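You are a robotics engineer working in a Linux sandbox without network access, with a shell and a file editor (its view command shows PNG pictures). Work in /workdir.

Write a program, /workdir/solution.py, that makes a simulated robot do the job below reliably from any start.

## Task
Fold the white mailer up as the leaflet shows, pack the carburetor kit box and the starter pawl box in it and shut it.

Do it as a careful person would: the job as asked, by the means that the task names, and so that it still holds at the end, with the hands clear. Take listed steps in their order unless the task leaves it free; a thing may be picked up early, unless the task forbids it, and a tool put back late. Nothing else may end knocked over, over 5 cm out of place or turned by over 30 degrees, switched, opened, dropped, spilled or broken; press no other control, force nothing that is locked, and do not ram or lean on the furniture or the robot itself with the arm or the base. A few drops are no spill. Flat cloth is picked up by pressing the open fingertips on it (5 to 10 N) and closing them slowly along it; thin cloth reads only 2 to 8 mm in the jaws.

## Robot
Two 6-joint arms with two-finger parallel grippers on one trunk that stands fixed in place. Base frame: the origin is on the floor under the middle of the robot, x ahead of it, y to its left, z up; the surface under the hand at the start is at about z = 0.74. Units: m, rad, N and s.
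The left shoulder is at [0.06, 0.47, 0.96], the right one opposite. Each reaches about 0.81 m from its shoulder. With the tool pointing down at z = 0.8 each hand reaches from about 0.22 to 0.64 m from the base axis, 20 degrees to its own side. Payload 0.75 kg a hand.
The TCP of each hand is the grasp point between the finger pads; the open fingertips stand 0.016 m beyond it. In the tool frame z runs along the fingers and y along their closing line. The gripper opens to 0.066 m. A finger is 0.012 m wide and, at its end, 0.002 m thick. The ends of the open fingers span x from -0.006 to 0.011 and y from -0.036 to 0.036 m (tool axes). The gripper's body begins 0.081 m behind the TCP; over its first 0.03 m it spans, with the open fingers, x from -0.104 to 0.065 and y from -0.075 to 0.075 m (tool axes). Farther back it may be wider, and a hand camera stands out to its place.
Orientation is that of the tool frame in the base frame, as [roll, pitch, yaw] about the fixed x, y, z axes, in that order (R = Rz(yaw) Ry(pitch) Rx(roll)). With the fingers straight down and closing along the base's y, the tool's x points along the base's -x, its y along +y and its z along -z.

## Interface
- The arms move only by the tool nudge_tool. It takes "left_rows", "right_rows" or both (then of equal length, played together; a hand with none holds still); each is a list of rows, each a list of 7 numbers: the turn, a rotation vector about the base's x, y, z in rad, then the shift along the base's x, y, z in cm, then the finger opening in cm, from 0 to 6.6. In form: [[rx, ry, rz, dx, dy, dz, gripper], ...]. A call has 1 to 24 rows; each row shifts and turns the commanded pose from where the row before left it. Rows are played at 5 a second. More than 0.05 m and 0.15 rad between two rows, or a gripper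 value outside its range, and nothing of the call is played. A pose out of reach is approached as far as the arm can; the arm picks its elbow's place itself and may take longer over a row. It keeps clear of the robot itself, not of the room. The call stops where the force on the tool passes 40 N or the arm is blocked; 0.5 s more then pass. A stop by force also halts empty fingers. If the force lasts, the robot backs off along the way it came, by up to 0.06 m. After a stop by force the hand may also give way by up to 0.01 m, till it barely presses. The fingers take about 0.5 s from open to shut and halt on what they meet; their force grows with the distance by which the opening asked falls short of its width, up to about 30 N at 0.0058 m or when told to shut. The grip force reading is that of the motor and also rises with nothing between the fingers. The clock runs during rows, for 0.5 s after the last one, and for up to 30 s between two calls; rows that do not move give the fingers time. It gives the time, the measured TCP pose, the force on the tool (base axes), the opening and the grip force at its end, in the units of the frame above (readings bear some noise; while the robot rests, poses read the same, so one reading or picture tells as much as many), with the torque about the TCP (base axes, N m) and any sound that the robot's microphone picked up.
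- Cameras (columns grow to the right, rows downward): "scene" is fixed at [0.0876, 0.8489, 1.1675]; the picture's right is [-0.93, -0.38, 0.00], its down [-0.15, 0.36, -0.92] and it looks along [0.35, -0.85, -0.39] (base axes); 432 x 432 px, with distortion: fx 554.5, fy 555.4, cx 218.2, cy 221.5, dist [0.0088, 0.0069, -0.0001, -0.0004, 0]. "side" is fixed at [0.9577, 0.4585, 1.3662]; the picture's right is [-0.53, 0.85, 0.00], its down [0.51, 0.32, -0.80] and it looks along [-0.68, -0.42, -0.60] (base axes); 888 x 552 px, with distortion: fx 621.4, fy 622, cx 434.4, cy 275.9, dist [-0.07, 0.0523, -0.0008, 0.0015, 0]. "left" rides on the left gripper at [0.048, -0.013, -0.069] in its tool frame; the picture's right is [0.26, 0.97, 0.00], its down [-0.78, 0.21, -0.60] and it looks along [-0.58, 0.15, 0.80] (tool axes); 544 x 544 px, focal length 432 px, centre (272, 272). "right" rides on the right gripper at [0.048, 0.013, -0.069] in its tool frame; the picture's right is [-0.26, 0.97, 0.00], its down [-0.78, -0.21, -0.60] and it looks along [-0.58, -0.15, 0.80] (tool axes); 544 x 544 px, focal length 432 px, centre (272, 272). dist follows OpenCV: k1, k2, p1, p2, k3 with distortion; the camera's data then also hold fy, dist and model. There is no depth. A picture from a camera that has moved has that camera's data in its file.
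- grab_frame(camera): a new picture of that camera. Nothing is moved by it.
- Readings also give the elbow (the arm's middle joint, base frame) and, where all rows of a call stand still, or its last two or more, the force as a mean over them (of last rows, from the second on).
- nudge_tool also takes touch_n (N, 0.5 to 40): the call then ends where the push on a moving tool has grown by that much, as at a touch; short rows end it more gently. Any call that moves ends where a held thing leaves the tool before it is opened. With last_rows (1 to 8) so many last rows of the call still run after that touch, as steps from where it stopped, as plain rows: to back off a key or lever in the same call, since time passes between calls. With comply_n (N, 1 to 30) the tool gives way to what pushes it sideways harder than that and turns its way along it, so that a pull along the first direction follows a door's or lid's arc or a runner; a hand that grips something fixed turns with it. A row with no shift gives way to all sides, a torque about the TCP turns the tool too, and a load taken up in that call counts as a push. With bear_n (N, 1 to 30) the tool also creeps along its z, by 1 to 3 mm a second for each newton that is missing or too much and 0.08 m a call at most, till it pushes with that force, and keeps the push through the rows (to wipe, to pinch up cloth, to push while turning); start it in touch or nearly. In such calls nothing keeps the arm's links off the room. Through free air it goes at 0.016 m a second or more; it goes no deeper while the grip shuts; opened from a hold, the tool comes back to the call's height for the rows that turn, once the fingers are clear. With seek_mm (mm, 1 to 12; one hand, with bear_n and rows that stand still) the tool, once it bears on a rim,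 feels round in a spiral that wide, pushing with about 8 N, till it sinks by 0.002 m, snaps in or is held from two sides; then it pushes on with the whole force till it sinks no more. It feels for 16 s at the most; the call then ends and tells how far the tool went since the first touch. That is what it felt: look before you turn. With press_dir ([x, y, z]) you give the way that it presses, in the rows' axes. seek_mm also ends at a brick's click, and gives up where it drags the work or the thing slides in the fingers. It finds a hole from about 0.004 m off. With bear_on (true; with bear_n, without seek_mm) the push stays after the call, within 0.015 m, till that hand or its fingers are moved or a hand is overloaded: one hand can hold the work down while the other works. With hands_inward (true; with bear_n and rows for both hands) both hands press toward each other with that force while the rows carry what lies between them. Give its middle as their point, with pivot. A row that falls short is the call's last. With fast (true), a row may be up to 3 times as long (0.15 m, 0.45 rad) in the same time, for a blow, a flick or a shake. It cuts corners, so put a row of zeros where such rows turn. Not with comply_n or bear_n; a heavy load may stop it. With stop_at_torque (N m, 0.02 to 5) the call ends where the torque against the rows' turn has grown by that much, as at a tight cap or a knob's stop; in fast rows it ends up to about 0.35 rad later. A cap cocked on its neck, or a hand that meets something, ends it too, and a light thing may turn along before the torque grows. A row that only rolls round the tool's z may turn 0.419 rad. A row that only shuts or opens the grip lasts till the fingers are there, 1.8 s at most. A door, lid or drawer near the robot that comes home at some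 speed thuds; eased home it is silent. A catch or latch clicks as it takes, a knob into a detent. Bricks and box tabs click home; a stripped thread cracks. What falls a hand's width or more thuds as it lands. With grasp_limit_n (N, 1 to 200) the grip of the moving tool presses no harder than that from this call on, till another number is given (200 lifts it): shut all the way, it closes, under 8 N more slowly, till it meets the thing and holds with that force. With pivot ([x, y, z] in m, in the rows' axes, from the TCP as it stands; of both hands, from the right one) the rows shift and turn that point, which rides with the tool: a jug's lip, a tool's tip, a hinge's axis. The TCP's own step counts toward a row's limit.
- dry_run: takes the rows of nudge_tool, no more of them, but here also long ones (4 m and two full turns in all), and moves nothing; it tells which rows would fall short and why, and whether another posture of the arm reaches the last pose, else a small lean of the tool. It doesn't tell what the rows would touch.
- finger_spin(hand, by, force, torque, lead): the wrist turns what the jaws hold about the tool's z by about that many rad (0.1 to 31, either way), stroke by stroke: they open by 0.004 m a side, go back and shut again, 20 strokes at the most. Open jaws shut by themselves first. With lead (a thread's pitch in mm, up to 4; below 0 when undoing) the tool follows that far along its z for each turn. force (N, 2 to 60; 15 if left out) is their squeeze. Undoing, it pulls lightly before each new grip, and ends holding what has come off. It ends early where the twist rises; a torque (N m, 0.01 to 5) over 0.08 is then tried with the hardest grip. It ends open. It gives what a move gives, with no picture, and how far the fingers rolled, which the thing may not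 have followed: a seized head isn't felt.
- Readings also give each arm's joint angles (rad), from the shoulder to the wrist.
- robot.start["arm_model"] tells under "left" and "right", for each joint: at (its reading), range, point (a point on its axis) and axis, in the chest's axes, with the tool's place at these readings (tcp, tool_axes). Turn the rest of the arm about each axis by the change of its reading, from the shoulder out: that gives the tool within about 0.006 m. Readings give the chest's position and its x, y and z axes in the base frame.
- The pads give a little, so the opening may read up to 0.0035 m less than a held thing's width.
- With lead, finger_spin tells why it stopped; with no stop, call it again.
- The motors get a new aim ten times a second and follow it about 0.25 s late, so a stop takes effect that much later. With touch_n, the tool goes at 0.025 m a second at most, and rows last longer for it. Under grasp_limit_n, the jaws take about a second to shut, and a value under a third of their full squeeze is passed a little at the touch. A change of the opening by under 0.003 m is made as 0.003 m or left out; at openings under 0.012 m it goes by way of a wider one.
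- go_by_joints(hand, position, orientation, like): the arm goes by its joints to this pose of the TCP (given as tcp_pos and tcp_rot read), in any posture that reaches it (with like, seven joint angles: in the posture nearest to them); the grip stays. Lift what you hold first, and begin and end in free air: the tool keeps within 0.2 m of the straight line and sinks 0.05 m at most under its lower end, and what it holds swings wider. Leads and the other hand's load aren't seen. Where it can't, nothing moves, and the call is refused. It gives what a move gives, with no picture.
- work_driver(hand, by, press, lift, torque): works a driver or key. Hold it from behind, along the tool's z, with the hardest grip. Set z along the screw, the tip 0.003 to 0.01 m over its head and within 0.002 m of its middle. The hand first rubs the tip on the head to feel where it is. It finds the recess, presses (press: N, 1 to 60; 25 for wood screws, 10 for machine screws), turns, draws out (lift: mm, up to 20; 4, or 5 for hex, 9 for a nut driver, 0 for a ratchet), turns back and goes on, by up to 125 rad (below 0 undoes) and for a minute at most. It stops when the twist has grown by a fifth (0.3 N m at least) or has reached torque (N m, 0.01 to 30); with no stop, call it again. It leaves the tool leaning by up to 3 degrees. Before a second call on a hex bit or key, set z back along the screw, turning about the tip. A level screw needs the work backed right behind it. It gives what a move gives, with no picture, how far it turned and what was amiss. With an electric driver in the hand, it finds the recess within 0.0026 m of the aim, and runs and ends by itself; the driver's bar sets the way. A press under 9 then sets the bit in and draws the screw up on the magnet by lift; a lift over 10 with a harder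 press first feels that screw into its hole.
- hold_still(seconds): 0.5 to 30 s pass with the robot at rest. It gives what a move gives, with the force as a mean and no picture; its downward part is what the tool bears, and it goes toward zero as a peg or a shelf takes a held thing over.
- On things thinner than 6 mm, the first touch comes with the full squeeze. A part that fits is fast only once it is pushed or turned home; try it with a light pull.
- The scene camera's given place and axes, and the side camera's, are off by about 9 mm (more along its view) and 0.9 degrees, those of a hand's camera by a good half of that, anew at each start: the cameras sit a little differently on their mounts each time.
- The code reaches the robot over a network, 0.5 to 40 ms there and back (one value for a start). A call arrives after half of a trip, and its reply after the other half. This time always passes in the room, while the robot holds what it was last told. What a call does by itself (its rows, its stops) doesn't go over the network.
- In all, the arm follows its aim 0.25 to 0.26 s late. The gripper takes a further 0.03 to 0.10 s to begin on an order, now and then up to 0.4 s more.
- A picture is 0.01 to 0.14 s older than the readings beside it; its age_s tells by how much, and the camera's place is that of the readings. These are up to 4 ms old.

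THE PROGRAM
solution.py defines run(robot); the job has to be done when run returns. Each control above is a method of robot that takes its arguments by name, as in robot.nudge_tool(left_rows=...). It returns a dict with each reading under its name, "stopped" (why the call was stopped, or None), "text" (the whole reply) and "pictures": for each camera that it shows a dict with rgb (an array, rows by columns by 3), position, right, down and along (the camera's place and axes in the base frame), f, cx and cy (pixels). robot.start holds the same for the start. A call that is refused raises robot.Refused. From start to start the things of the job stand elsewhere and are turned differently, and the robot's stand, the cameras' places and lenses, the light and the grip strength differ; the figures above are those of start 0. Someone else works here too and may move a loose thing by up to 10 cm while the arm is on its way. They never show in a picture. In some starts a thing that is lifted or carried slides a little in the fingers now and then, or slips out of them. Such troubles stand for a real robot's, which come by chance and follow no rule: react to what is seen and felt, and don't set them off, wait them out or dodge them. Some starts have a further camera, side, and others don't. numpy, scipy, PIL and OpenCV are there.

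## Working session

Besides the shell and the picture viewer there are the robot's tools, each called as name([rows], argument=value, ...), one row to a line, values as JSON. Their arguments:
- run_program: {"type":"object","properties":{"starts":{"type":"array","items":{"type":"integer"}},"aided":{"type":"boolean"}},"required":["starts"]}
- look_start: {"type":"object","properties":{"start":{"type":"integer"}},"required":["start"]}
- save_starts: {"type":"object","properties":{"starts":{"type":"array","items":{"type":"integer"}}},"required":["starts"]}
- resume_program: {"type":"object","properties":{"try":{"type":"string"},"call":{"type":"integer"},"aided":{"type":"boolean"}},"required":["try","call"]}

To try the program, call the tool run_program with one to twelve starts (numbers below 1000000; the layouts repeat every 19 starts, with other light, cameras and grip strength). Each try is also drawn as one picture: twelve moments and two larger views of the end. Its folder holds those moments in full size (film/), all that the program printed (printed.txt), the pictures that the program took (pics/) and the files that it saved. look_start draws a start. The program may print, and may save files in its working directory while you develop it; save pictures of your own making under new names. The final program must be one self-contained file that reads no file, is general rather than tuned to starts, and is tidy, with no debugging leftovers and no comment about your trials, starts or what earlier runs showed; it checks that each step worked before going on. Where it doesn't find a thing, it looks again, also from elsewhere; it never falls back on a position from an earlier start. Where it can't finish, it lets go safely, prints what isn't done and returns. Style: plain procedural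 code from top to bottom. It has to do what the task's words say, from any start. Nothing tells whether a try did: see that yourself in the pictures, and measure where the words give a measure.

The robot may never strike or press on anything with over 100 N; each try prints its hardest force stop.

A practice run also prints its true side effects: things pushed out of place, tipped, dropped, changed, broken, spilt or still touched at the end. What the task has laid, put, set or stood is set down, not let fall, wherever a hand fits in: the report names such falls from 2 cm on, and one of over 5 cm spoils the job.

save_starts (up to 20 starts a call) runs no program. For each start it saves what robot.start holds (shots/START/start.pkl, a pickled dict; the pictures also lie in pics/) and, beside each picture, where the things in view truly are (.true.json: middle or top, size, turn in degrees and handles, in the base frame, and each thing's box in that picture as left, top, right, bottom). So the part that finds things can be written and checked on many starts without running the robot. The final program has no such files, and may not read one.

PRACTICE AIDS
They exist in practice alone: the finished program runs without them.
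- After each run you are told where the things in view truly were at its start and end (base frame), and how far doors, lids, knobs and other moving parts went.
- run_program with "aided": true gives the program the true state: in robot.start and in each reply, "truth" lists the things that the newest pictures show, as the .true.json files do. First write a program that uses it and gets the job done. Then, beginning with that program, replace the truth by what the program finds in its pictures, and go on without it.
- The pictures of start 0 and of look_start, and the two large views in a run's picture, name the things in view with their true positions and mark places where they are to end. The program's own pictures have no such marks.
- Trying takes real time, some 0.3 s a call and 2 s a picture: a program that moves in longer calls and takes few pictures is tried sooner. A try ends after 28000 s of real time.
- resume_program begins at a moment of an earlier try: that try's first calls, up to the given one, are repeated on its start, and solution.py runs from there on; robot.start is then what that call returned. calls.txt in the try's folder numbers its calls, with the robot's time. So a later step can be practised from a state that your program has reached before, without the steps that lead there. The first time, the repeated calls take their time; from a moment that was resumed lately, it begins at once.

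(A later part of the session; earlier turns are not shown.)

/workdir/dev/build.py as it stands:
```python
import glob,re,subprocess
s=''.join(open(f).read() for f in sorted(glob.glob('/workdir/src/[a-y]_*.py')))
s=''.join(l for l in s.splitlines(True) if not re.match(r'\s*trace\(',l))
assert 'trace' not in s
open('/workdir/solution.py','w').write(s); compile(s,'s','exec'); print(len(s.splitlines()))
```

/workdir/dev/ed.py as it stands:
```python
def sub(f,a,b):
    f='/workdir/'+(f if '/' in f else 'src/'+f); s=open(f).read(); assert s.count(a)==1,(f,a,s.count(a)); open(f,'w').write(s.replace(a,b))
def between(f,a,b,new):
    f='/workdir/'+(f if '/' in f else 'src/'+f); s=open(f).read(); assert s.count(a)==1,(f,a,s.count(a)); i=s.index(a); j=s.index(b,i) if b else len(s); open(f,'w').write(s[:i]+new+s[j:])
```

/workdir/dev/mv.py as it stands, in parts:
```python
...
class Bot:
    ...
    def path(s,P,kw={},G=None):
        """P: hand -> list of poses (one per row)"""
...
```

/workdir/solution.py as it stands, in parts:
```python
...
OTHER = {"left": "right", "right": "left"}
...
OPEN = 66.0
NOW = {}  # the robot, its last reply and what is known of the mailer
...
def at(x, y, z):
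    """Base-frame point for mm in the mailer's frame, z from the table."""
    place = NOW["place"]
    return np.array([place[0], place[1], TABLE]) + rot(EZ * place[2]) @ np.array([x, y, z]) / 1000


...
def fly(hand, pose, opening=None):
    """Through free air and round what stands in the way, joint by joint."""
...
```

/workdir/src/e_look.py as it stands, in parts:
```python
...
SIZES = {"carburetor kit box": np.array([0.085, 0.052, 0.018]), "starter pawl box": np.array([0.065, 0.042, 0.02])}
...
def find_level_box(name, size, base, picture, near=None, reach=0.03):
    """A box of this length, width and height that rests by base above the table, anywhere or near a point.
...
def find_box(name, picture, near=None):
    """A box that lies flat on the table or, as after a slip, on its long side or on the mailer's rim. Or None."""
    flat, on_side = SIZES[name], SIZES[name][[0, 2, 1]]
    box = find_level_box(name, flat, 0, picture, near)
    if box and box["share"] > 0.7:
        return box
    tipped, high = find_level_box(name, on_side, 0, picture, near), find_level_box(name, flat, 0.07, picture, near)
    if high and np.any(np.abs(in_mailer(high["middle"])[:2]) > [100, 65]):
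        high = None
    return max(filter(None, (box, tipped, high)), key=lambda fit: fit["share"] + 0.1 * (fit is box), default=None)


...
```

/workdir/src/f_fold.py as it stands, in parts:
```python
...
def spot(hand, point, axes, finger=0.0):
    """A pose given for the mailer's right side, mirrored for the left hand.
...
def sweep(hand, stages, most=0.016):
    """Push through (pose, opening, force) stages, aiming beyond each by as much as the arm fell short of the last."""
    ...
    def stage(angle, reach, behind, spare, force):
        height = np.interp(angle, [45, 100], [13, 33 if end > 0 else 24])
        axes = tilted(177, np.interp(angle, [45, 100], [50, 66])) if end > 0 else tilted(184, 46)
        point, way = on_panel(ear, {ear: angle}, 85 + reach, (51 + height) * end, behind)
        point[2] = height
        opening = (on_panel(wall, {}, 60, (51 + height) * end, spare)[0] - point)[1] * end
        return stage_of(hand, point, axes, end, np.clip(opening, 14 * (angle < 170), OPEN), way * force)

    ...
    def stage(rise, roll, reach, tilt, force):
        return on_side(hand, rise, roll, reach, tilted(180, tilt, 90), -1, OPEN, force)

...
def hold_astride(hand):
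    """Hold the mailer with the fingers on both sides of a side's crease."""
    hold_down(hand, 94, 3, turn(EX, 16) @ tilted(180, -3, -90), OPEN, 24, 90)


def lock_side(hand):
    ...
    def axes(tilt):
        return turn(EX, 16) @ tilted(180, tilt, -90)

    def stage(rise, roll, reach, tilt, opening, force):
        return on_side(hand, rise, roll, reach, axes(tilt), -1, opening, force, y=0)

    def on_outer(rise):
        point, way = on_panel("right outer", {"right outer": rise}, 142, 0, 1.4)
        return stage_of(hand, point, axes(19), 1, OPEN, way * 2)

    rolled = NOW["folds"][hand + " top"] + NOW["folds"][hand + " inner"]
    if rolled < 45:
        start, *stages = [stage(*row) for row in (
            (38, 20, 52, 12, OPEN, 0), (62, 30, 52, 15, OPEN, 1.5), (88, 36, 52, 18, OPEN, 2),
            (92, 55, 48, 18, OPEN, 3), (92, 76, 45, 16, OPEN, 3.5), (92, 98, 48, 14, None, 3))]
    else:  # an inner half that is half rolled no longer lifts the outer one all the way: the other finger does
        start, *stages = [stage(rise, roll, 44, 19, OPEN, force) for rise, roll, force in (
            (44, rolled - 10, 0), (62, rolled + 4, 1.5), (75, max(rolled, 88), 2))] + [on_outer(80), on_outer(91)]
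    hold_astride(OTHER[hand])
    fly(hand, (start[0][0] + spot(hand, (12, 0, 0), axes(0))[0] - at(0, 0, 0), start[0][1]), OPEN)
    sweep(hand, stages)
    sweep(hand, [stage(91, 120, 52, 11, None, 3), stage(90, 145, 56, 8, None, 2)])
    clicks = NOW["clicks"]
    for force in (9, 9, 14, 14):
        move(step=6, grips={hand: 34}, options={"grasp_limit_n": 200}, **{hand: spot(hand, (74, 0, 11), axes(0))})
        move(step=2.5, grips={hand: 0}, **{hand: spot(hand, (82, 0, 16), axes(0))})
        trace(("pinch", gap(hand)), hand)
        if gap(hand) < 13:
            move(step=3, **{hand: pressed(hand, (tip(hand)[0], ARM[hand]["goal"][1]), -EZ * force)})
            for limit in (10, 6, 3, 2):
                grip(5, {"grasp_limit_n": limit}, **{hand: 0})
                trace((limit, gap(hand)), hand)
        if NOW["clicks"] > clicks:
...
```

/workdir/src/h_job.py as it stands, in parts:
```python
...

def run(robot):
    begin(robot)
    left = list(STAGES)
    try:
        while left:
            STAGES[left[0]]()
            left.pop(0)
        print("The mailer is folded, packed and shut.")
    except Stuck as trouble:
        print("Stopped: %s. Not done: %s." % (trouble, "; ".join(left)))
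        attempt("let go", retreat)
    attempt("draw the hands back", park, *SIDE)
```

View /tmp/m.png

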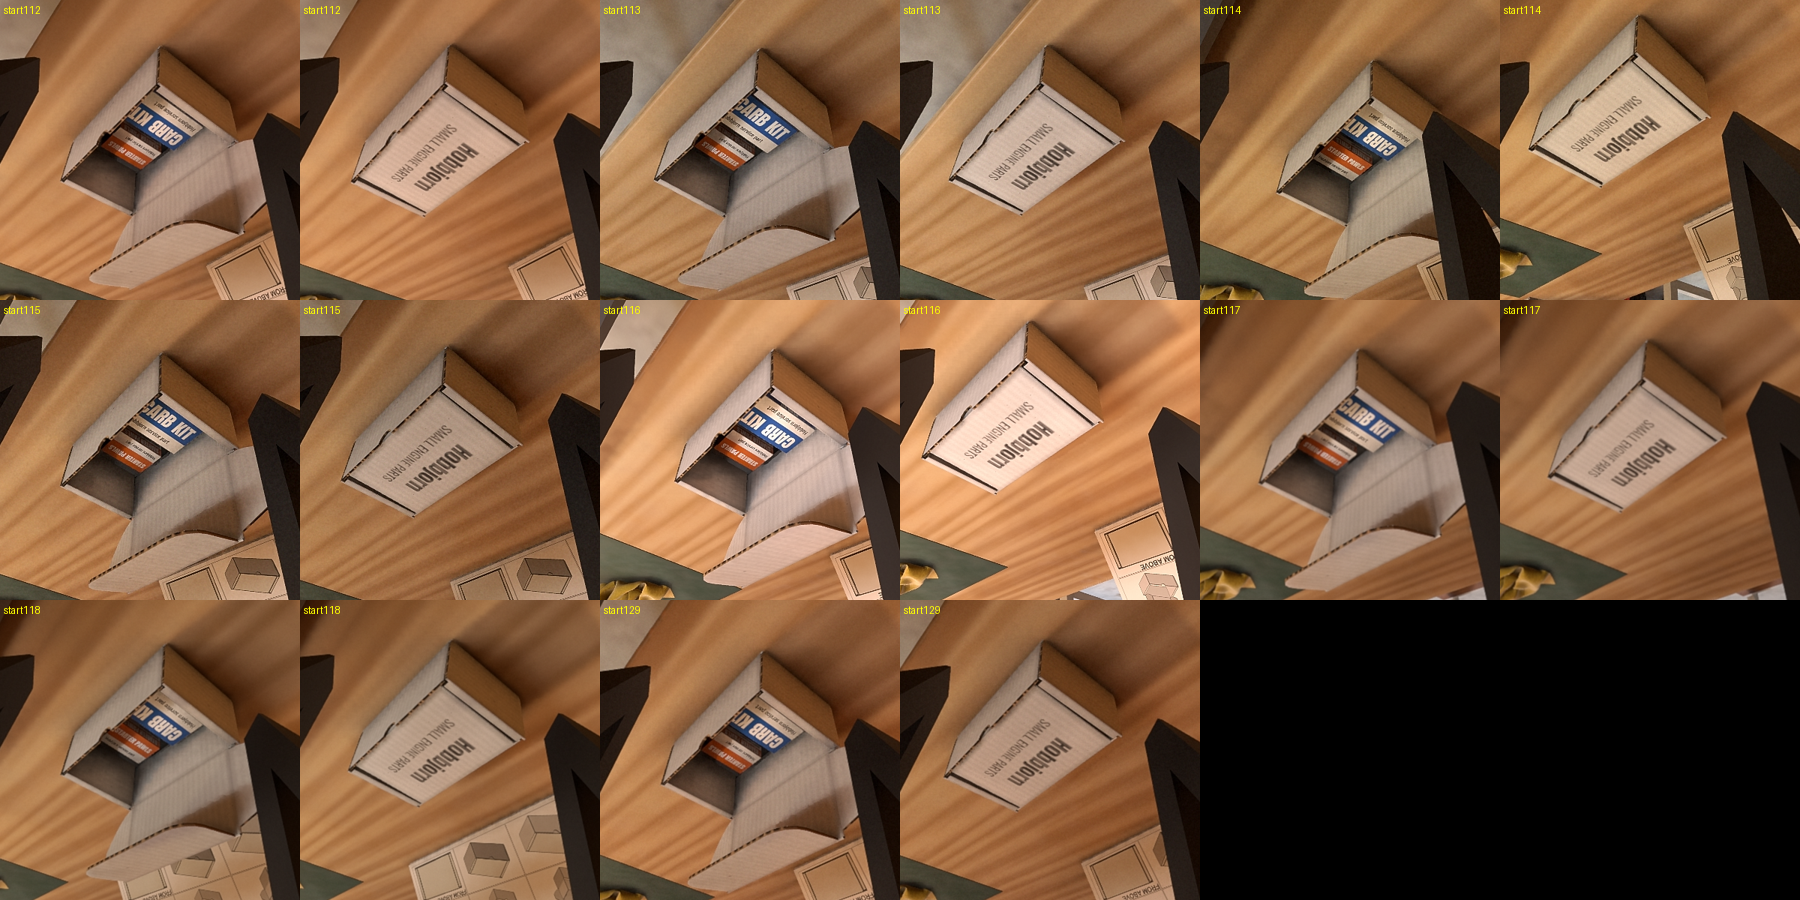

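```bash
cd /workdir; python - <<'E'
import sys; sys.path.insert(0,'dev')
from ed import *
sub('e_look.py','''    flat, on_side = SIZES[name], SIZES[name][[0, 2, 1]]
''','''    flat, upright = SIZES[name], SIZES[name][[0, 2, 1]]
''')
sub('e_look.py','find_level_box(name, on_side, 0, picture, near)','find_level_box(name, upright, 0, picture, near)')
between('f_fold.py','    rolled = NOW["folds"][hand + " top"] + NOW["folds"][hand + " inner"]','    clicks = NOW["clicks"]\n    for force in (9, 9, 14, 14)','''    rolled = NOW["folds"][hand + " top"] + NOW["folds"][hand + " inner"]
    if rolled < 45:
        rows = ((38, 20, 52, 12, OPEN, 0), (62, 30, 52, 15, OPEN, 1.5), (88, 36, 52, 18, OPEN, 2),
                (92, 55, 48, 18, OPEN, 3), (92, 76, 45, 16, OPEN, 3.5), (92, 98, 48, 14, None, 3))
        stages = [stage(*row) for row in rows]
    else:  # an inner half that is half rolled no longer lifts the outer one all the way: the other finger does
        rows = ((44, rolled - 10, 44, 19, OPEN, 0), (62, rolled + 4, 44, 19, OPEN, 1.5),
                (75, max(rolled, 88), 44, 19, OPEN, 2))
        stages = [stage(*row) for row in rows] + [on_outer(80), on_outer(91)]
    start, _, _ = stages.pop(0)
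    hold_astride(OTHER[hand])
    fly(hand, (start[0] + spot(hand, (12, 0, 0), axes(0))[0] - at(0, 0, 0), start[1]), OPEN)
    sweep(hand, stages)
    sweep(hand, [stage(91, 120, 52, 11, None, 3), stage(90, 145, 56, 8, None, 2)])
''')
sub('h_job.py','''def run(robot):
''','''def run(robot):
    """Go through the stages in their order; where one cannot be finished, let go and say what is left."""
''')
E
python dev/build.py; python dev/lint.py; awk 'length>120' solution.py | wc -l; grep -n -i -E "open\(|pickle|import |trace|debug|todo|start [0-9]|truth" solution.py; rm -rf bak/src_078; cp -r src bak/src_078; cp solution.py bak/solution_078.py
```

```text
2101
unused top ['run']
undefined until {'tries', 'doubt'}
undefined fold {'doubt'}
0
11:import cv2
12:import numpy as np
13:from scipy.ndimage import map_coordinates
14:from scipy.optimize import least_squares
15:from scipy.spatial.transform import Rotation
```

run_program(starts=[119,120,121,122,123,124,125,126,127,128,130,148])

```text
start 119: the program ran to its end; ended at 1529 s after 866 calls; force stops 0; side effects: none; picture: runs/078_start119/film.png
truly, at the start (base frame, m): white mailer middle [0.426, 0.198, 0.741], turned 147.0 degrees; carburetor kit box middle [0.282, 0.423, 0.749], turned -74.0 degrees; white mailer inside top [0.424, 0.195, 0.743], turned 147.0 degrees; starter pawl box middle [0.509, -0.082, 0.75], turned 118.0 degrees; yellow towel middle [0.424, -0.565, 0.763], its own corners [[0.411, -0.553, 0.743], [0.386, -0.666, 0.772], [0.35, -0.626, 0.756], [0.528, -0.512, 0.745]], 23% lying open; white mailer right front ear middle [0.382, 0.328, 0.741], turned to -0.0 degrees (shut 90.0, open 0.0); white mailer right wall top middle [0.291, 0.287, 0.741], turned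 to -0.0 degrees (shut 90.0, open 0.0); white mailer right inner wall middle [0.26, 0.307, 0.741], turned to -0.0 degrees (shut 90.0, open 0.0); white mailer right outer wall middle [0.323, 0.266, 0.741], turned to -0.0 degrees (shut 90.0, open 0.0); white mailer front wall middle [0.473, 0.27, 0.741], turned to 0.0 degrees (shut 90.0, open 0.0); white mailer right back ear middle [0.289, 0.187, 0.741], turned to 0.0 degrees (shut 90.0, open 0.0); white mailer back wall middle [0.379, 0.126, 0.741], turned to -0.0 degrees (shut 90.0, open 0.0); white mailer left front ear middle [0.562, 0.21, 0.741], turned to -0.0 degrees (shut 90.0, open 0.0); white mailer right lid wing middle [0.247, 0.112, 0.741], turned to 0.0 degrees (shut 90.0, open 0.0); white mailer left outer wall middle [0.529, 0.131, 0.741], turned to -0.0 degrees (shut 90.0, open 0.0); white mailer lid middle [0.332, 0.056, 0.741], turned to -0.0 degrees (shut 90.0, open 0.0)
truly, at the end (base frame, m): yellow towel middle [0.424, -0.565, 0.763], its own corners [[0.411, -0.553, 0.743], [0.386, -0.666, 0.772], [0.35, -0.626, 0.756], [0.528, -0.512, 0.745]], 23% lying open; white mailer left wall top middle [0.363, 0.083, 0.81], turned to 94.0 degrees (shut 90.0, open 0.0); white mailer right wall top middle [0.36, -0.087, 0.81], turned to 93.9 degrees (shut 90.0, open 0.0); white mailer left outer wall middle [0.363, 0.087, 0.776], turned to 89.6 degrees (shut 90.0, open 0.0); white mailer left front ear middle [0.333, 0.084, 0.775], turned to 89.5 degrees (shut 90.0, open 0.0); white mailer right outer wall middle [0.359, -0.09, 0.776], turned to 89.6 degrees (shut 90.0, open 0.0); white mailer left inner wall middle [0.362, 0.079, 0.776], turned to 85.4 degrees (shut 90.0, open 0.0); white mailer right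 inner wall middle [0.36, -0.083, 0.776], turned to 85.5 degrees (shut 90.0, open 0.0); white mailer left lid wing middle [0.364, 0.071, 0.783], turned to 98.7 degrees (shut 90.0, open 0.0); white mailer right lid wing middle [0.362, -0.075, 0.783], turned to 98.8 degrees (shut 90.0, open 0.0); white mailer lid middle [0.361, -0.002, 0.808], turned to 91.3 degrees (shut 90.0, open 0.0); white mailer front wall middle [0.309, -0.001, 0.776], turned to 89.3 degrees (shut 90.0, open 0.0); white mailer tuck flap middle [0.312, -0.001, 0.775], turned to 88.4 degrees (shut 90.0, open 0.0); white mailer back wall middle [0.412, -0.003, 0.776], turned to 91.1 degrees (shut 90.0, open 0.0)
truly, parts that move: white mailer right front ear turns from 90 (shut) to 0 (open) degrees: -0 at the start, -56.6 to 172 on the way, 89.5 at the end; white mailer right wall top turns from 90 (shut) to 0 (open) degrees: -0 at the start, -0 to 98.9 on the way, 93.9 at the end; white mailer right inner wall turns from 90 (shut) to 0 (open) degrees: -0 at the start, -0 to 111.2 on the way, 85.5 at the end; white mailer right outer wall turns from 90 (shut) to 0 (open) degrees: -0 at the start, -4.5 to 90.6 on the way, 89.6 at the end; white mailer front wall turns from 90 (shut) to 0 (open) degrees: 0 at the start, 0 to 156.3 on the way, 89.3 at the end; white mailer right back ear turns from 90 (shut) to 0 (open) degrees: 0 at the start, -68.8 to 172 on the way, 89.5 at the end; white mailer back wall turns from 90 (shut) to 0 (open) degrees: -0 at the start, -0 to 159.8 on the way, 91.1 at the end; white mailer left front ear turns from 90 (shut) to 0 (open) degrees: -0 at the start, -56.6 to 172 on the way, 89.5 at the end
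The mailer is folded, packed and shut.

start 120: the program ran to its end; ended at 1384 s after 771 calls; force stops 0; side effects: none; picture: runs/078_start120/film.png
truly, at the start (base frame, m): white mailer middle [0.323, -0.059, 0.741], turned -63.0 degrees; carburetor kit box middle [0.318, 0.264, 0.749], turned 113.0 degrees; white mailer inside top [0.326, -0.057, 0.743], turned -63.0 degrees; starter pawl box middle [0.304, -0.409, 0.75], turned 29.0 degrees; white mailer right inner wall middle [0.413, -0.235, 0.741], turned to -0.0 degrees (shut 90.0, open 0.0); white mailer left back ear middle [0.348, 0.075, 0.741], turned to 0.0 degrees (shut 90.0, open 0.0); white mailer right wall top middle [0.397, -0.202, 0.741], turned to -0.0 degrees (shut 90.0, open 0.0); white mailer back wall middle [0.399, -0.02, 0.741], turned to -0.0 degrees (shut 90.0, open 0.0); white mailer left outer wall middle [0.266, 0.05, 0.741], turned to -0.0 degrees (shut 90.0, open 0.0); white mailer left lid wing middle [0.427, 0.11, 0.741], turned to 0.0 degrees (shut 90.0, open 0.0); white mailer right outer wall middle [0.379, -0.169, 0.741], turned to -0.0 degrees (shut 90.0, open 0.0); white mailer left wall top middle [0.249, 0.084, 0.741], turned to -0.0 degrees (shut 90.0, open 0.0); white mailer lid middle [0.474, 0.019, 0.741], turned to -0.0 degrees (shut 90.0, open 0.0); white mailer right front ear middle [0.297, -0.194, 0.741], turned to -0.0 degrees (shut 90.0, open 0.0); white mailer left inner wall middle [0.232, 0.117, 0.741], turned to -0.0 degrees (shut 90.0, open 0.0); white mailer left front ear middle [0.198, -0.002, 0.741], turned to -0.0 degrees (shut 90.0, open 0.0)
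truly, at the end (base frame, m): white mailer right wall top middle [0.36, -0.091, 0.81], turned to 93.0 degrees (shut 90.0, open 0.0); white mailer left wall top middle [0.363, 0.079, 0.811], turned to 87.6 degrees (shut 90.0, open 0.0); white mailer right outer wall middle [0.36, -0.095, 0.776], turned to 89.6 degrees (shut 90.0, open 0.0); white mailer left outer wall middle [0.363, 0.082, 0.776], turned to 89.6 degrees (shut 90.0, open 0.0); white mailer left front ear middle [0.333, 0.079, 0.775], turned to 89.5 degrees (shut 90.0, open 0.0); white mailer right inner wall middle [0.36, -0.088, 0.777], turned to 86.4 degrees (shut 90.0, open 0.0); white mailer left inner wall middle [0.363, 0.075, 0.777], turned to 91.8 degrees (shut 90.0, open 0.0); white mailer left lid wing middle [0.364, 0.067, 0.783], turned to 98.9 degrees (shut 90.0, open 0.0); white mailer lid middle [0.362, -0.006, 0.808], turned to 91.4 degrees (shut 90.0, open 0.0); white mailer front wall middle [0.309, -0.006, 0.776], turned to 89.3 degrees (shut 90.0, open 0.0); white mailer tuck flap middle [0.312, -0.006, 0.775], turned to 88.3 degrees (shut 90.0, open 0.0); white mailer back wall middle [0.412, -0.007, 0.776], turned to 91.1 degrees (shut 90.0, open 0.0)
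truly, parts that move: white mailer right inner wall turns from 90 (shut) to 0 (open) degrees: -0 at the start, -0 to 110.7 on the way, 86.4 at the end; white mailer left back ear turns from 90 (shut) to 0 (open) degrees: 0 at the start, -61.8 to 172 on the way, 89.5 at the end; white mailer right wall top turns from 90 (shut) to 0 (open) degrees: -0 at the start, -0 to 98.2 on the way, 93 at the end; white mailer back wall turns from 90 (shut) to 0 (open) degrees: -0 at the start, -0 to 157.8 on the way, 91.1 at the end; white mailer left outer wall turns from 90 (shut) to 0 (open) degrees: -0 at the start, -7.8 to 90.6 on the way, 89.6 at the end; white mailer left lid wing turns from 90 (shut) to 0 (open) degrees: 0 at the start, 0 to 172 on the way, 98.9 at the end; white mailer right outer wall turns from 90 (shut) to 0 (open) degrees: -0 at the start, -6.1 to 90.6 on the way, 89.6 at the end; white mailer left wall top turns from 90 (shut) to 0 (open) degrees: -0 at the start, -0 to 99.1 on the way, 87.6 at the end
The mailer is folded, packed and shut.

start 121: the program ran to its end; ended at 1355 s after 755 calls; force stops 0; side effects: none; picture: runs/078_start121/film.png
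truly, at the start (base frame, m): white mailer middle [0.417, -0.14, 0.741], turned -111.0 degrees; carburetor kit box middle [0.406, 0.218, 0.749], turned 97.0 degrees; white mailer inside top [0.421, -0.141, 0.743], turned -111.0 degrees; starter pawl box middle [0.347, -0.477, 0.75], turned -130.0 degrees; white mailer right inner wall middle [0.347, -0.325, 0.741], turned to -0.0 degrees (shut 90.0, open 0.0); white mailer right wall top middle [0.36, -0.29, 0.741], turned to -0.0 degrees (shut 90.0, open 0.0); white mailer right outer wall middle [0.374, -0.255, 0.741], turned to -0.0 degrees (shut 90.0, open 0.0); white mailer right back ear middle [0.458, -0.271, 0.741], turned to 0.0 degrees (shut 90.0, open 0.0); white mailer right front ear middle [0.3, -0.21, 0.741], turned to -0.0 degrees (shut 90.0, open 0.0); white mailer right lid wing middle [0.54, -0.296, 0.741], turned to 0.0 degrees (shut 90.0, open 0.0); white mailer left front ear middle [0.377, -0.009, 0.741], turned to -0.0 degrees (shut 90.0, open 0.0); white mailer back wall middle [0.498, -0.171, 0.741], turned to -0.0 degrees (shut 90.0, open 0.0); white mailer front wall middle [0.337, -0.109, 0.741], turned to 0.0 degrees (shut 90.0, open 0.0); white mailer lid middle [0.577, -0.201, 0.741], turned to -0.0 degrees (shut 90.0, open 0.0); white mailer left outer wall middle [0.461, -0.025, 0.741], turned to -0.0 degrees (shut 90.0, open 0.0); white mailer left wall top middle [0.475, 0.01, 0.741], turned to -0.0 degrees (shut 90.0, open 0.0)
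truly, at the end (base frame, m): white mailer left wall top middle [0.368, 0.091, 0.81], turned to 92.9 degrees (shut 90.0, open 0.0); white mailer right wall top middle [0.381, -0.079, 0.811], turned to 80.4 degrees (shut 90.0, open 0.0); white mailer left outer wall middle [0.368, 0.094, 0.776], turned to 89.6 degrees (shut 90.0, open 0.0); white mailer left front ear middle [0.339, 0.088, 0.775], turned to 89.5 degrees (shut 90.0, open 0.0); white mailer right outer wall middle [0.381, -0.082, 0.776], turned to 89.7 degrees (shut 90.0, open 0.0); white mailer left inner wall middle [0.368, 0.087, 0.777], turned to 86.5 degrees (shut 90.0, open 0.0); white mailer right inner wall middle [0.38, -0.075, 0.778], turned to 99.0 degrees (shut 90.0, open 0.0); white mailer left lid wing middle [0.371, 0.079, 0.783], turned to 98.7 degrees (shut 90.0, open 0.0); white mailer right lid wing middle [0.382, -0.067, 0.783], turned to 98.5 degrees (shut 90.0, open 0.0); white mailer lid middle [0.374, 0.006, 0.808], turned to 91.2 degrees (shut 90.0, open 0.0); white mailer front wall middle [0.322, 0.002, 0.776], turned to 89.3 degrees (shut 90.0, open 0.0); white mailer tuck flap middle [0.325, 0.002, 0.775], turned to 88.4 degrees (shut 90.0, open 0.0); white mailer back wall middle [0.425, 0.01, 0.776], turned to 91.1 degrees (shut 90.0, open 0.0)
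truly, parts that move: white mailer right inner wall turns from 90 (shut) to 0 (open) degrees: -0 at the start, -0 to 111.7 on the way, 99 at the end; white mailer right wall top turns from 90 (shut) to 0 (open) degrees: -0 at the start, -0 to 98.8 on the way, 80.4 at the end; white mailer right outer wall turns from 90 (shut) to 0 (open) degrees: -0 at the start, -3.5 to 90.6 on the way, 89.7 at the end; white mailer right back ear turns from 90 (shut) to 0 (open) degrees: 0 at the start, -66.5 to 172 on the way, 89.5 at the end; white mailer right front ear turns from 90 (shut) to 0 (open) degrees: -0 at the start, -49.8 to 172 on the way, 89.6 at the end; white mailer right lid wing turns from 90 (shut) to 0 (open) degrees: 0 at the start, -14 to 172 on the way, 98.5 at the end; white mailer left front ear turns from 90 (shut) to 0 (open) degrees: -0 at the start, -49.9 to 172 on the way, 89.5 at the end; white mailer back wall turns from 90 (shut) to 0 (open) degrees: -0 at the start, -0 to 159.3 on the way, 91.1 at the end
The mailer is folded, packed and shut.

start 122: the program ran to its end; ended at 1446 s after 806 calls; force stops 0; side effects: none; picture: runs/078_start122/film.png
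truly, at the start (base frame, m): white mailer middle [0.337, 0.106, 0.741], turned -97.0 degrees; carburetor kit box middle [0.318, 0.437, 0.749], turned -125.0 degrees; white mailer inside top [0.341, 0.105, 0.743], turned -97.0 degrees; starter pawl box middle [0.359, -0.214, 0.75], turned 37.0 degrees; white mailer right wall top middle [0.317, -0.054, 0.741], turned to -0.0 degrees (shut 90.0, open 0.0); white mailer right outer wall middle [0.322, -0.016, 0.741], turned to -0.0 degrees (shut 90.0, open 0.0); white mailer right inner wall middle [0.312, -0.09, 0.741], turned to -0.0 degrees (shut 90.0, open 0.0); white mailer right back ear middle [0.407, -0.011, 0.741], turned to 0.0 degrees (shut 90.0, open 0.0); white mailer right front ear middle [0.24, 0.01, 0.741], turned to -0.0 degrees (shut 90.0, open 0.0); white mailer right lid wing middle [0.493, -0.017, 0.741], turned to 0.0 degrees (shut 90.0, open 0.0); white mailer back wall middle [0.423, 0.095, 0.741], turned to -0.0 degrees (shut 90.0, open 0.0); white mailer front wall middle [0.252, 0.117, 0.741], turned to 0.0 degrees (shut 90.0, open 0.0); white mailer lid middle [0.506, 0.085, 0.741], turned to -0.0 degrees (shut 90.0, open 0.0); white mailer left inner wall middle [0.362, 0.302, 0.741], turned to -0.0 degrees (shut 90.0, open 0.0); white mailer left wall top middle [0.357, 0.266, 0.741], turned to -0.0 degrees (shut 90.0, open 0.0); white mailer left back ear middle [0.434, 0.202, 0.741], turned to 0.0 degrees (shut 90.0, open 0.0)
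truly, at the end (base frame, m): yellow towel middle [0.424, -0.565, 0.763], its own corners [[0.411, -0.553, 0.743], [0.386, -0.666, 0.772], [0.35, -0.626, 0.756], [0.528, -0.512, 0.745]], 23% lying open; white mailer left wall top middle [0.348, 0.084, 0.811], turned to 89.0 degrees (shut 90.0, open 0.0); white mailer right wall top middle [0.354, -0.086, 0.811], turned to 87.4 degrees (shut 90.0, open 0.0); white mailer left outer wall middle [0.348, 0.087, 0.776], turned to 89.6 degrees (shut 90.0, open 0.0); white mailer right outer wall middle [0.354, -0.09, 0.776], turned to 89.6 degrees (shut 90.0, open 0.0); white mailer left front ear middle [0.319, 0.083, 0.775], turned to 89.5 degrees (shut 90.0, open 0.0); white mailer left inner wall middle [0.348, 0.08, 0.777], turned to 90.4 degrees (shut 90.0, open 0.0); white mailer right inner wall middle [0.354, -0.083, 0.777], turned to 92.0 degrees (shut 90.0, open 0.0); white mailer left lid wing middle [0.35, 0.072, 0.783], turned to 98.9 degrees (shut 90.0, open 0.0); white mailer lid middle [0.351, -0.001, 0.808], turned to 91.4 degrees (shut 90.0, open 0.0); white mailer front wall middle [0.299, -0.003, 0.776], turned to 89.3 degrees (shut 90.0, open 0.0); white mailer tuck flap middle [0.302, -0.003, 0.775], turned to 88.3 degrees (shut 90.0, open 0.0); white mailer back wall middle [0.402, 0.001, 0.776], turned to 91.1 degrees (shut 90.0, open 0.0)
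truly, parts that move: white mailer right wall top turns from 90 (shut) to 0 (open) degrees: -0 at the start, -0 to 95.2 on the way, 87.4 at the end; white mailer right outer wall turns from 90 (shut) to 0 (open) degrees: -0 at the start, -6.8 to 91 on the way, 89.6 at the end; white mailer right inner wall turns from 90 (shut) to 0 (open) degrees: -0 at the start, -0 to 110 on the way, 92 at the end; white mailer right back ear turns from 90 (shut) to 0 (open) degrees: 0 at the start, -57.5 to 172 on the way, 89.5 at the end; white mailer right front ear turns from 90 (shut) to 0 (open) degrees: -0 at the start, -54.6 to 172 on the way, 89.5 at the end; white mailer right lid wing turns from 90 (shut) to 0 (open) degrees: 0 at the start, -20.8 to 172 on the way, 98.6 at the end; white mailer back wall turns from 90 (shut) to 0 (open) degrees: -0 at the start, -0 to 156.5 on the way, 91.1 at the end; white mailer front wall turns from 90 (shut) to 0 (open) degrees: 0 at the start, 0 to 155.8 on the way, 89.3 at the end
The mailer is folded, packed and shut.

start 123: the program ran to its end; ended at 1397 s after 782 calls; force stops 0; side effects: none; picture: runs/078_start123/film.png
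truly, at the start (base frame, m): white mailer middle [0.355, -0.043, 0.741], turned -107.0 degrees; carburetor kit box middle [0.31, 0.188, 0.749], turned 53.0 degrees; white mailer inside top [0.359, -0.044, 0.743], turned -107.0 degrees; starter pawl box middle [0.446, -0.242, 0.75], turned -144.0 degrees; white mailer right wall top middle [0.309, -0.197, 0.741], turned to -0.0 degrees (shut 90.0, open 0.0); white mailer right back ear middle [0.405, -0.17, 0.741], turned to 0.0 degrees (shut 90.0, open 0.0); white mailer right inner wall middle [0.298, -0.233, 0.741], turned to -0.0 degrees (shut 90.0, open 0.0); white mailer right outer wall middle [0.32, -0.161, 0.741], turned to -0.0 degrees (shut 90.0, open 0.0); white mailer right lid wing middle [0.489, -0.19, 0.741], turned to 0.0 degrees (shut 90.0, open 0.0); white mailer right front ear middle [0.243, -0.122, 0.741], turned to -0.0 degrees (shut 90.0, open 0.0); white mailer back wall middle [0.438, -0.068, 0.741], turned to -0.0 degrees (shut 90.0, open 0.0); white mailer left front ear middle [0.305, 0.084, 0.741], turned to -0.0 degrees (shut 90.0, open 0.0); white mailer front wall middle [0.273, -0.018, 0.741], turned to 0.0 degrees (shut 90.0, open 0.0); white mailer lid middle [0.519, -0.092, 0.741], turned to -0.0 degrees (shut 90.0, open 0.0); white mailer left outer wall middle [0.391, 0.075, 0.741], turned to -0.0 degrees (shut 90.0, open 0.0); white mailer left wall top middle [0.401, 0.111, 0.741], turned to -0.0 degrees (shut 90.0, open 0.0)
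truly, at the end (base frame, m): white mailer right wall top middle [0.353, -0.091, 0.811], turned to 89.2 degrees (shut 90.0, open 0.0); white mailer left wall top middle [0.355, 0.079, 0.81], turned to 92.8 degrees (shut 90.0, open 0.0); white mailer right outer wall middle [0.353, -0.094, 0.776], turned to 89.6 degrees (shut 90.0, open 0.0); white mailer right inner wall middle [0.354, -0.087, 0.777], turned to 90.2 degrees (shut 90.0, open 0.0); white mailer right lid wing middle [0.356, -0.079, 0.783], turned to 98.8 degrees (shut 90.0, open 0.0); white mailer left outer wall middle [0.355, 0.083, 0.776], turned to 89.6 degrees (shut 90.0, open 0.0); white mailer left front ear middle [0.326, 0.08, 0.775], turned to 89.5 degrees (shut 90.0, open 0.0); white mailer left inner wall middle [0.355, 0.076, 0.777], turned to 86.6 degrees (shut 90.0, open 0.0); white mailer left lid wing middle [0.357, 0.067, 0.783], turned to 98.8 degrees (shut 90.0, open 0.0); white mailer lid middle [0.354, -0.006, 0.808], turned to 91.4 degrees (shut 90.0, open 0.0); yellow towel middle [0.474, -0.664, 0.763], its own corners [[0.461, -0.653, 0.743], [0.436, -0.766, 0.772], [0.401, -0.725, 0.756], [0.578, -0.612, 0.745]], 23% lying open; white mailer front wall middle [0.302, -0.005, 0.776], turned to 89.3 degrees (shut 90.0, open 0.0); white mailer tuck flap middle [0.305, -0.005, 0.775], turned to 88.3 degrees (shut 90.0, open 0.0); white mailer back wall middle [0.405, -0.006, 0.776], turned to 91.1 degrees (shut 90.0, open 0.0)
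truly, parts that move: white mailer right wall top turns from 90 (shut) to 0 (open) degrees: -0 at the start, -0 to 97.7 on the way, 89.2 at the end; white mailer right back ear turns from 90 (shut) to 0 (open) degrees: 0 at the start, -59.8 to 172 on the way, 89.5 at the end; white mailer right inner wall turns from 90 (shut) to 0 (open) degrees: -0 at the start, -0 to 110.2 on the way, 90.2 at the end; white mailer right outer wall turns from 90 (shut) to 0 (open) degrees: -0 at the start, -4.9 to 90.9 on the way, 89.6 at the end; white mailer right lid wing turns from 90 (shut) to 0 (open) degrees: 0 at the start, -18.2 to 172 on the way, 98.8 at the end; white mailer right front ear turns from 90 (shut) to 0 (open) degrees: -0 at the start, -59.8 to 172 on the way, 89.5 at the end; white mailer back wall turns from 90 (shut) to 0 (open) degrees: -0 at the start, -0 to 157.2 on the way, 91.1 at the end; white mailer left front ear turns from 90 (shut) to 0 (open) degrees: -0 at the start, -59.8 to 172 on the way, 89.5 at the end
While trying to pack the carburetor kit box: the carburetor kit box is no longer where it was seen.
The mailer is folded, packed and shut.

start 124: the program ran to its end; ended at 1504 s after 843 calls; force stops 0; side effects: none; picture: runs/078_start124/film.png
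truly, at the start (base frame, m): white mailer middle [0.401, 0.081, 0.741], turned -57.0 degrees; carburetor kit box middle [0.393, 0.339, 0.749], turned -95.0 degrees; white mailer inside top [0.404, 0.084, 0.743], turned -57.0 degrees; starter pawl box middle [0.29, -0.161, 0.75], turned 96.0 degrees; white mailer left wall top middle [0.314, 0.217, 0.741], turned to -0.0 degrees (shut 90.0, open 0.0); white mailer left outer wall middle [0.335, 0.185, 0.741], turned to -0.0 degrees (shut 90.0, open 0.0); white mailer left inner wall middle [0.294, 0.248, 0.741], turned to -0.0 degrees (shut 90.0, open 0.0); white mailer left back ear middle [0.414, 0.218, 0.741], turned to 0.0 degrees (shut 90.0, open 0.0); white mailer left front ear middle [0.272, 0.126, 0.741], turned to -0.0 degrees (shut 90.0, open 0.0); white mailer left lid wing middle [0.489, 0.259, 0.741], turned to 0.0 degrees (shut 90.0, open 0.0); white mailer back wall middle [0.474, 0.128, 0.741], turned to -0.0 degrees (shut 90.0, open 0.0); white mailer front wall middle [0.329, 0.035, 0.741], turned to 0.0 degrees (shut 90.0, open 0.0); white mailer lid middle [0.545, 0.173, 0.741], turned to -0.0 degrees (shut 90.0, open 0.0); white mailer right front ear middle [0.388, -0.055, 0.741], turned to -0.0 degrees (shut 90.0, open 0.0); white mailer right back ear middle [0.53, 0.036, 0.741], turned to 0.0 degrees (shut 90.0, open 0.0); white mailer right outer wall middle [0.467, -0.022, 0.741], turned to -0.0 degrees (shut 90.0, open 0.0)
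truly, at the end (base frame, m): white mailer right wall top middle [0.351, -0.088, 0.81], turned to 92.6 degrees (shut 90.0, open 0.0); white mailer left wall top middle [0.347, 0.082, 0.81], turned to 93.1 degrees (shut 90.0, open 0.0); white mailer right outer wall middle [0.351, -0.091, 0.776], turned to 89.6 degrees (shut 90.0, open 0.0); white mailer right inner wall middle [0.351, -0.084, 0.777], turned to 86.8 degrees (shut 90.0, open 0.0); white mailer left outer wall middle [0.347, 0.086, 0.776], turned to 89.6 degrees (shut 90.0, open 0.0); white mailer left front ear middle [0.318, 0.082, 0.775], turned to 89.5 degrees (shut 90.0, open 0.0); white mailer left inner wall middle [0.347, 0.078, 0.777], turned to 86.3 degrees (shut 90.0, open 0.0); white mailer left lid wing middle [0.35, 0.07, 0.783], turned to 98.7 degrees (shut 90.0, open 0.0); yellow towel middle [0.474, -0.615, 0.763], its own corners [[0.461, -0.603, 0.743], [0.436, -0.716, 0.772], [0.4, -0.676, 0.756], [0.578, -0.562, 0.745]], 23% lying open; white mailer lid middle [0.35, -0.003, 0.808], turned to 91.4 degrees (shut 90.0, open 0.0); white mailer front wall middle [0.297, -0.004, 0.776], turned to 89.3 degrees (shut 90.0, open 0.0); white mailer tuck flap middle [0.3, -0.004, 0.775], turned to 88.3 degrees (shut 90.0, open 0.0); white mailer back wall middle [0.4, -0.002, 0.776], turned to 91.1 degrees (shut 90.0, open 0.0)
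truly, parts that move: white mailer left wall top turns from 90 (shut) to 0 (open) degrees: -0 at the start, -0 to 99.2 on the way, 93.1 at the end; white mailer left outer wall turns from 90 (shut) to 0 (open) degrees: -0 at the start, -10 to 90.6 on the way, 89.6 at the end; white mailer left inner wall turns from 90 (shut) to 0 (open) degrees: -0 at the start, -0 to 110.9 on the way, 86.3 at the end; white mailer left back ear turns from 90 (shut) to 0 (open) degrees: 0 at the start, -65.1 to 172 on the way, 89.5 at the end; white mailer left front ear turns from 90 (shut) to 0 (open) degrees: -0 at the start, -54.8 to 172 on the way, 89.5 at the end; white mailer left lid wing turns from 90 (shut) to 0 (open) degrees: 0 at the start, 0 to 172 on the way, 98.7 at the end; white mailer back wall turns from 90 (shut) to 0 (open) degrees: -0 at the start, -0 to 158.9 on the way, 91.1 at the end; white mailer front wall turns from 90 (shut) to 0 (open) degrees: 0 at the start, 0 to 155.8 on the way, 89.3 at the end
The mailer is folded, packed and shut.

start 125: the program ran to its end; ended at 1366 s after 758 calls; force stops 0; side effects: none; picture: runs/078_start125/film.png
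truly, at the start (base frame, m): white mailer middle [0.328, -0.046, 0.741], turned -61.0 degrees; carburetor kit box middle [0.357, 0.253, 0.749], turned -94.0 degrees; white mailer inside top [0.332, -0.045, 0.743], turned -61.0 degrees; starter pawl box middle [0.298, -0.362, 0.75], turned -132.0 degrees; white mailer left outer wall middle [0.268, 0.061, 0.741], turned to -0.0 degrees (shut 90.0, open 0.0); white mailer left wall top middle [0.25, 0.094, 0.741], turned to -0.0 degrees (shut 90.0, open 0.0); white mailer left back ear middle [0.349, 0.089, 0.741], turned to 0.0 degrees (shut 90.0, open 0.0); white mailer right front ear middle [0.307, -0.182, 0.741], turned to -0.0 degrees (shut 90.0, open 0.0); white mailer left inner wall middle [0.232, 0.126, 0.741], turned to -0.0 degrees (shut 90.0, open 0.0); white mailer left front ear middle [0.202, 0.006, 0.741], turned to -0.0 degrees (shut 90.0, open 0.0); white mailer right outer wall middle [0.388, -0.154, 0.741], turned to -0.0 degrees (shut 90.0, open 0.0); white mailer right wall top middle [0.406, -0.187, 0.741], turned to -0.0 degrees (shut 90.0, open 0.0); white mailer front wall middle [0.253, -0.088, 0.741], turned to 0.0 degrees (shut 90.0, open 0.0); white mailer back wall middle [0.403, -0.004, 0.741], turned to -0.0 degrees (shut 90.0, open 0.0); white mailer right inner wall middle [0.424, -0.219, 0.741], turned to -0.0 degrees (shut 90.0, open 0.0); white mailer left lid wing middle [0.426, 0.126, 0.741], turned to 0.0 degrees (shut 90.0, open 0.0)
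truly, at the end (base frame, m): white mailer right wall top middle [0.359, -0.088, 0.81], turned to 90.9 degrees (shut 90.0, open 0.0); white mailer left wall top middle [0.357, 0.082, 0.811], turned to 90.1 degrees (shut 90.0, open 0.0); white mailer right outer wall middle [0.359, -0.091, 0.776], turned to 89.6 degrees (shut 90.0, open 0.0); white mailer left outer wall middle [0.357, 0.086, 0.776], turned to 89.6 degrees (shut 90.0, open 0.0); white mailer left front ear middle [0.328, 0.082, 0.775], turned to 89.5 degrees (shut 90.0, open 0.0); white mailer right inner wall middle [0.359, -0.084, 0.777], turned to 88.5 degrees (shut 90.0, open 0.0); white mailer left inner wall middle [0.357, 0.079, 0.777], turned to 89.3 degrees (shut 90.0, open 0.0); white mailer left lid wing middle [0.359, 0.07, 0.783], turned to 98.9 degrees (shut 90.0, open 0.0); white mailer lid middle [0.358, -0.003, 0.808], turned to 91.3 degrees (shut 90.0, open 0.0); white mailer front wall middle [0.306, -0.003, 0.776], turned to 89.3 degrees (shut 90.0, open 0.0); white mailer tuck flap middle [0.309, -0.003, 0.775], turned to 88.3 degrees (shut 90.0, open 0.0); white mailer back wall middle [0.409, -0.002, 0.776], turned to 91.1 degrees (shut 90.0, open 0.0); yellow towel middle [0.424, -0.715, 0.763], its own corners [[0.411, -0.703, 0.743], [0.386, -0.816, 0.772], [0.35, -0.776, 0.756], [0.528, -0.662, 0.745]], 23% lying open
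truly, parts that move: white mailer left outer wall turns from 90 (shut) to 0 (open) degrees: -0 at the start, -11.8 to 90.6 on the way, 89.6 at the end; white mailer left wall top turns from 90 (shut) to 0 (open) degrees: -0 at the start, -0 to 98.9 on the way, 90.1 at the end; white mailer left back ear turns from 90 (shut) to 0 (open) degrees: 0 at the start, -63.7 to 172 on the way, 89.4 at the end; white mailer right front ear turns from 90 (shut) to 0 (open) degrees: -0 at the start, -30.2 to 172 on the way, 89.5 at the end; white mailer left inner wall turns from 90 (shut) to 0 (open) degrees: -0 at the start, -0 to 110 on the way, 89.3 at the end; white mailer left front ear turns from 90 (shut) to 0 (open) degrees: -0 at the start, -31 to 172 on the way, 89.5 at the end; white mailer right outer wall turns from 90 (shut) to 0 (open) degrees: -0 at the start, -6.5 to 91 on the way, 89.6 at the end; white mailer right wall top turns from 90 (shut) to 0 (open) degrees: -0 at the start, -0 to 98.8 on the way, 90.9 at the end
The mailer is folded, packed and shut.

start 126: the program ran to its end; ended at 1498 s after 815 calls; force stops 0; side effects: none; picture: runs/078_start126/film.png
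truly, at the start (base frame, m): white mailer middle [0.237, -0.076, 0.741], turned -80.0 degrees; carburetor kit box middle [0.304, 0.222, 0.749], turned 136.0 degrees; white mailer inside top [0.241, -0.076, 0.743], turned -80.0 degrees; starter pawl box middle [0.353, -0.355, 0.75], turned 171.0 degrees; white mailer left lid wing middle [0.387, 0.053, 0.741], turned to 0.0 degrees (shut 90.0, open 0.0); white mailer left back ear middle [0.302, 0.044, 0.741], turned to 0.0 degrees (shut 90.0, open 0.0); white mailer lid middle [0.405, -0.047, 0.741], turned to -0.0 degrees (shut 90.0, open 0.0); white mailer back wall middle [0.322, -0.062, 0.741], turned to -0.0 degrees (shut 90.0, open 0.0); white mailer left outer wall middle [0.216, 0.045, 0.741], turned to -0.0 degrees (shut 90.0, open 0.0); white mailer left wall top middle [0.21, 0.082, 0.741], turned to -0.0 degrees (shut 90.0, open 0.0); white mailer tuck flap middle [0.485, -0.034, 0.741], turned to -0.0 degrees (shut 90.0, open 0.0); white mailer left inner wall middle [0.204, 0.119, 0.741], turned to -0.0 degrees (shut 90.0, open 0.0); white mailer right lid wing middle [0.422, -0.148, 0.741], turned to 0.0 degrees (shut 90.0, open 0.0); white mailer right back ear middle [0.338, -0.168, 0.741], turned to 0.0 degrees (shut 90.0, open 0.0); white mailer left front ear middle [0.136, 0.016, 0.741], turned to -0.0 degrees (shut 90.0, open 0.0); white mailer right inner wall middle [0.27, -0.271, 0.741], turned to -0.0 degrees (shut 90.0, open 0.0)
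truly, at the end (base frame, m): white mailer left wall top middle [0.351, 0.085, 0.81], turned to 90.9 degrees (shut 90.0, open 0.0); white mailer right wall top middle [0.36, -0.085, 0.811], turned to 86.2 degrees (shut 90.0, open 0.0); white mailer left outer wall middle [0.351, 0.088, 0.776], turned to 89.6 degrees (shut 90.0, open 0.0); white mailer right outer wall middle [0.36, -0.089, 0.776], turned to 89.6 degrees (shut 90.0, open 0.0); white mailer left front ear middle [0.322, 0.083, 0.775], turned to 89.5 degrees (shut 90.0, open 0.0); white mailer right inner wall middle [0.36, -0.082, 0.777], turned to 93.2 degrees (shut 90.0, open 0.0); white mailer left inner wall middle [0.351, 0.081, 0.777], turned to 88.5 degrees (shut 90.0, open 0.0); white mailer left lid wing middle [0.354, 0.073, 0.783], turned to 98.7 degrees (shut 90.0, open 0.0); white mailer lid middle [0.356, 0.0, 0.808], turned to 91.3 degrees (shut 90.0, open 0.0); white mailer front wall middle [0.304, -0.003, 0.776], turned to 89.3 degrees (shut 90.0, open 0.0); white mailer tuck flap middle [0.307, -0.003, 0.775], turned to 88.4 degrees (shut 90.0, open 0.0); yellow towel middle [0.374, -0.715, 0.763], its own corners [[0.361, -0.703, 0.743], [0.336, -0.816, 0.772], [0.3, -0.776, 0.756], [0.478, -0.662, 0.745]], 23% lying open; white mailer back wall middle [0.406, 0.002, 0.776], turned to 91.1 degrees (shut 90.0, open 0.0)
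truly, parts that move: white mailer left lid wing turns from 90 (shut) to 0 (open) degrees: 0 at the start, 0 to 172 on the way, 98.7 at the end; white mailer left back ear turns from 90 (shut) to 0 (open) degrees: 0 at the start, -65.5 to 172 on the way, 89.7 at the end; white mailer lid turns from 90 (shut) to 0 (open) degrees: -0 at the start, -0.9 to 91.5 on the way, 91.3 at the end; white mailer back wall turns from 90 (shut) to 0 (open) degrees: -0 at the start, -0 to 158.9 on the way, 91.1 at the end; white mailer left outer wall turns from 90 (shut) to 0 (open) degrees: -0 at the start, -9.2 to 90.6 on the way, 89.6 at the end; white mailer left wall top turns from 90 (shut) to 0 (open) degrees: -0 at the start, -0 to 99 on the way, 90.9 at the end; white mailer tuck flap turns from 90 (shut) to 0 (open) degrees: -0 at the start, -2.2 to 144.8 on the way, 88.4 at the end; white mailer left inner wall turns from 90 (shut) to 0 (open) degrees: -0 at the start, -0.1 to 111.9 on the way, 88.5 at the end
The mailer is folded, packed and shut.

start 127: the program ran to its end; ended at 1376 s after 772 calls; force stops 0; side effects: none; picture: runs/078_start127/film.png
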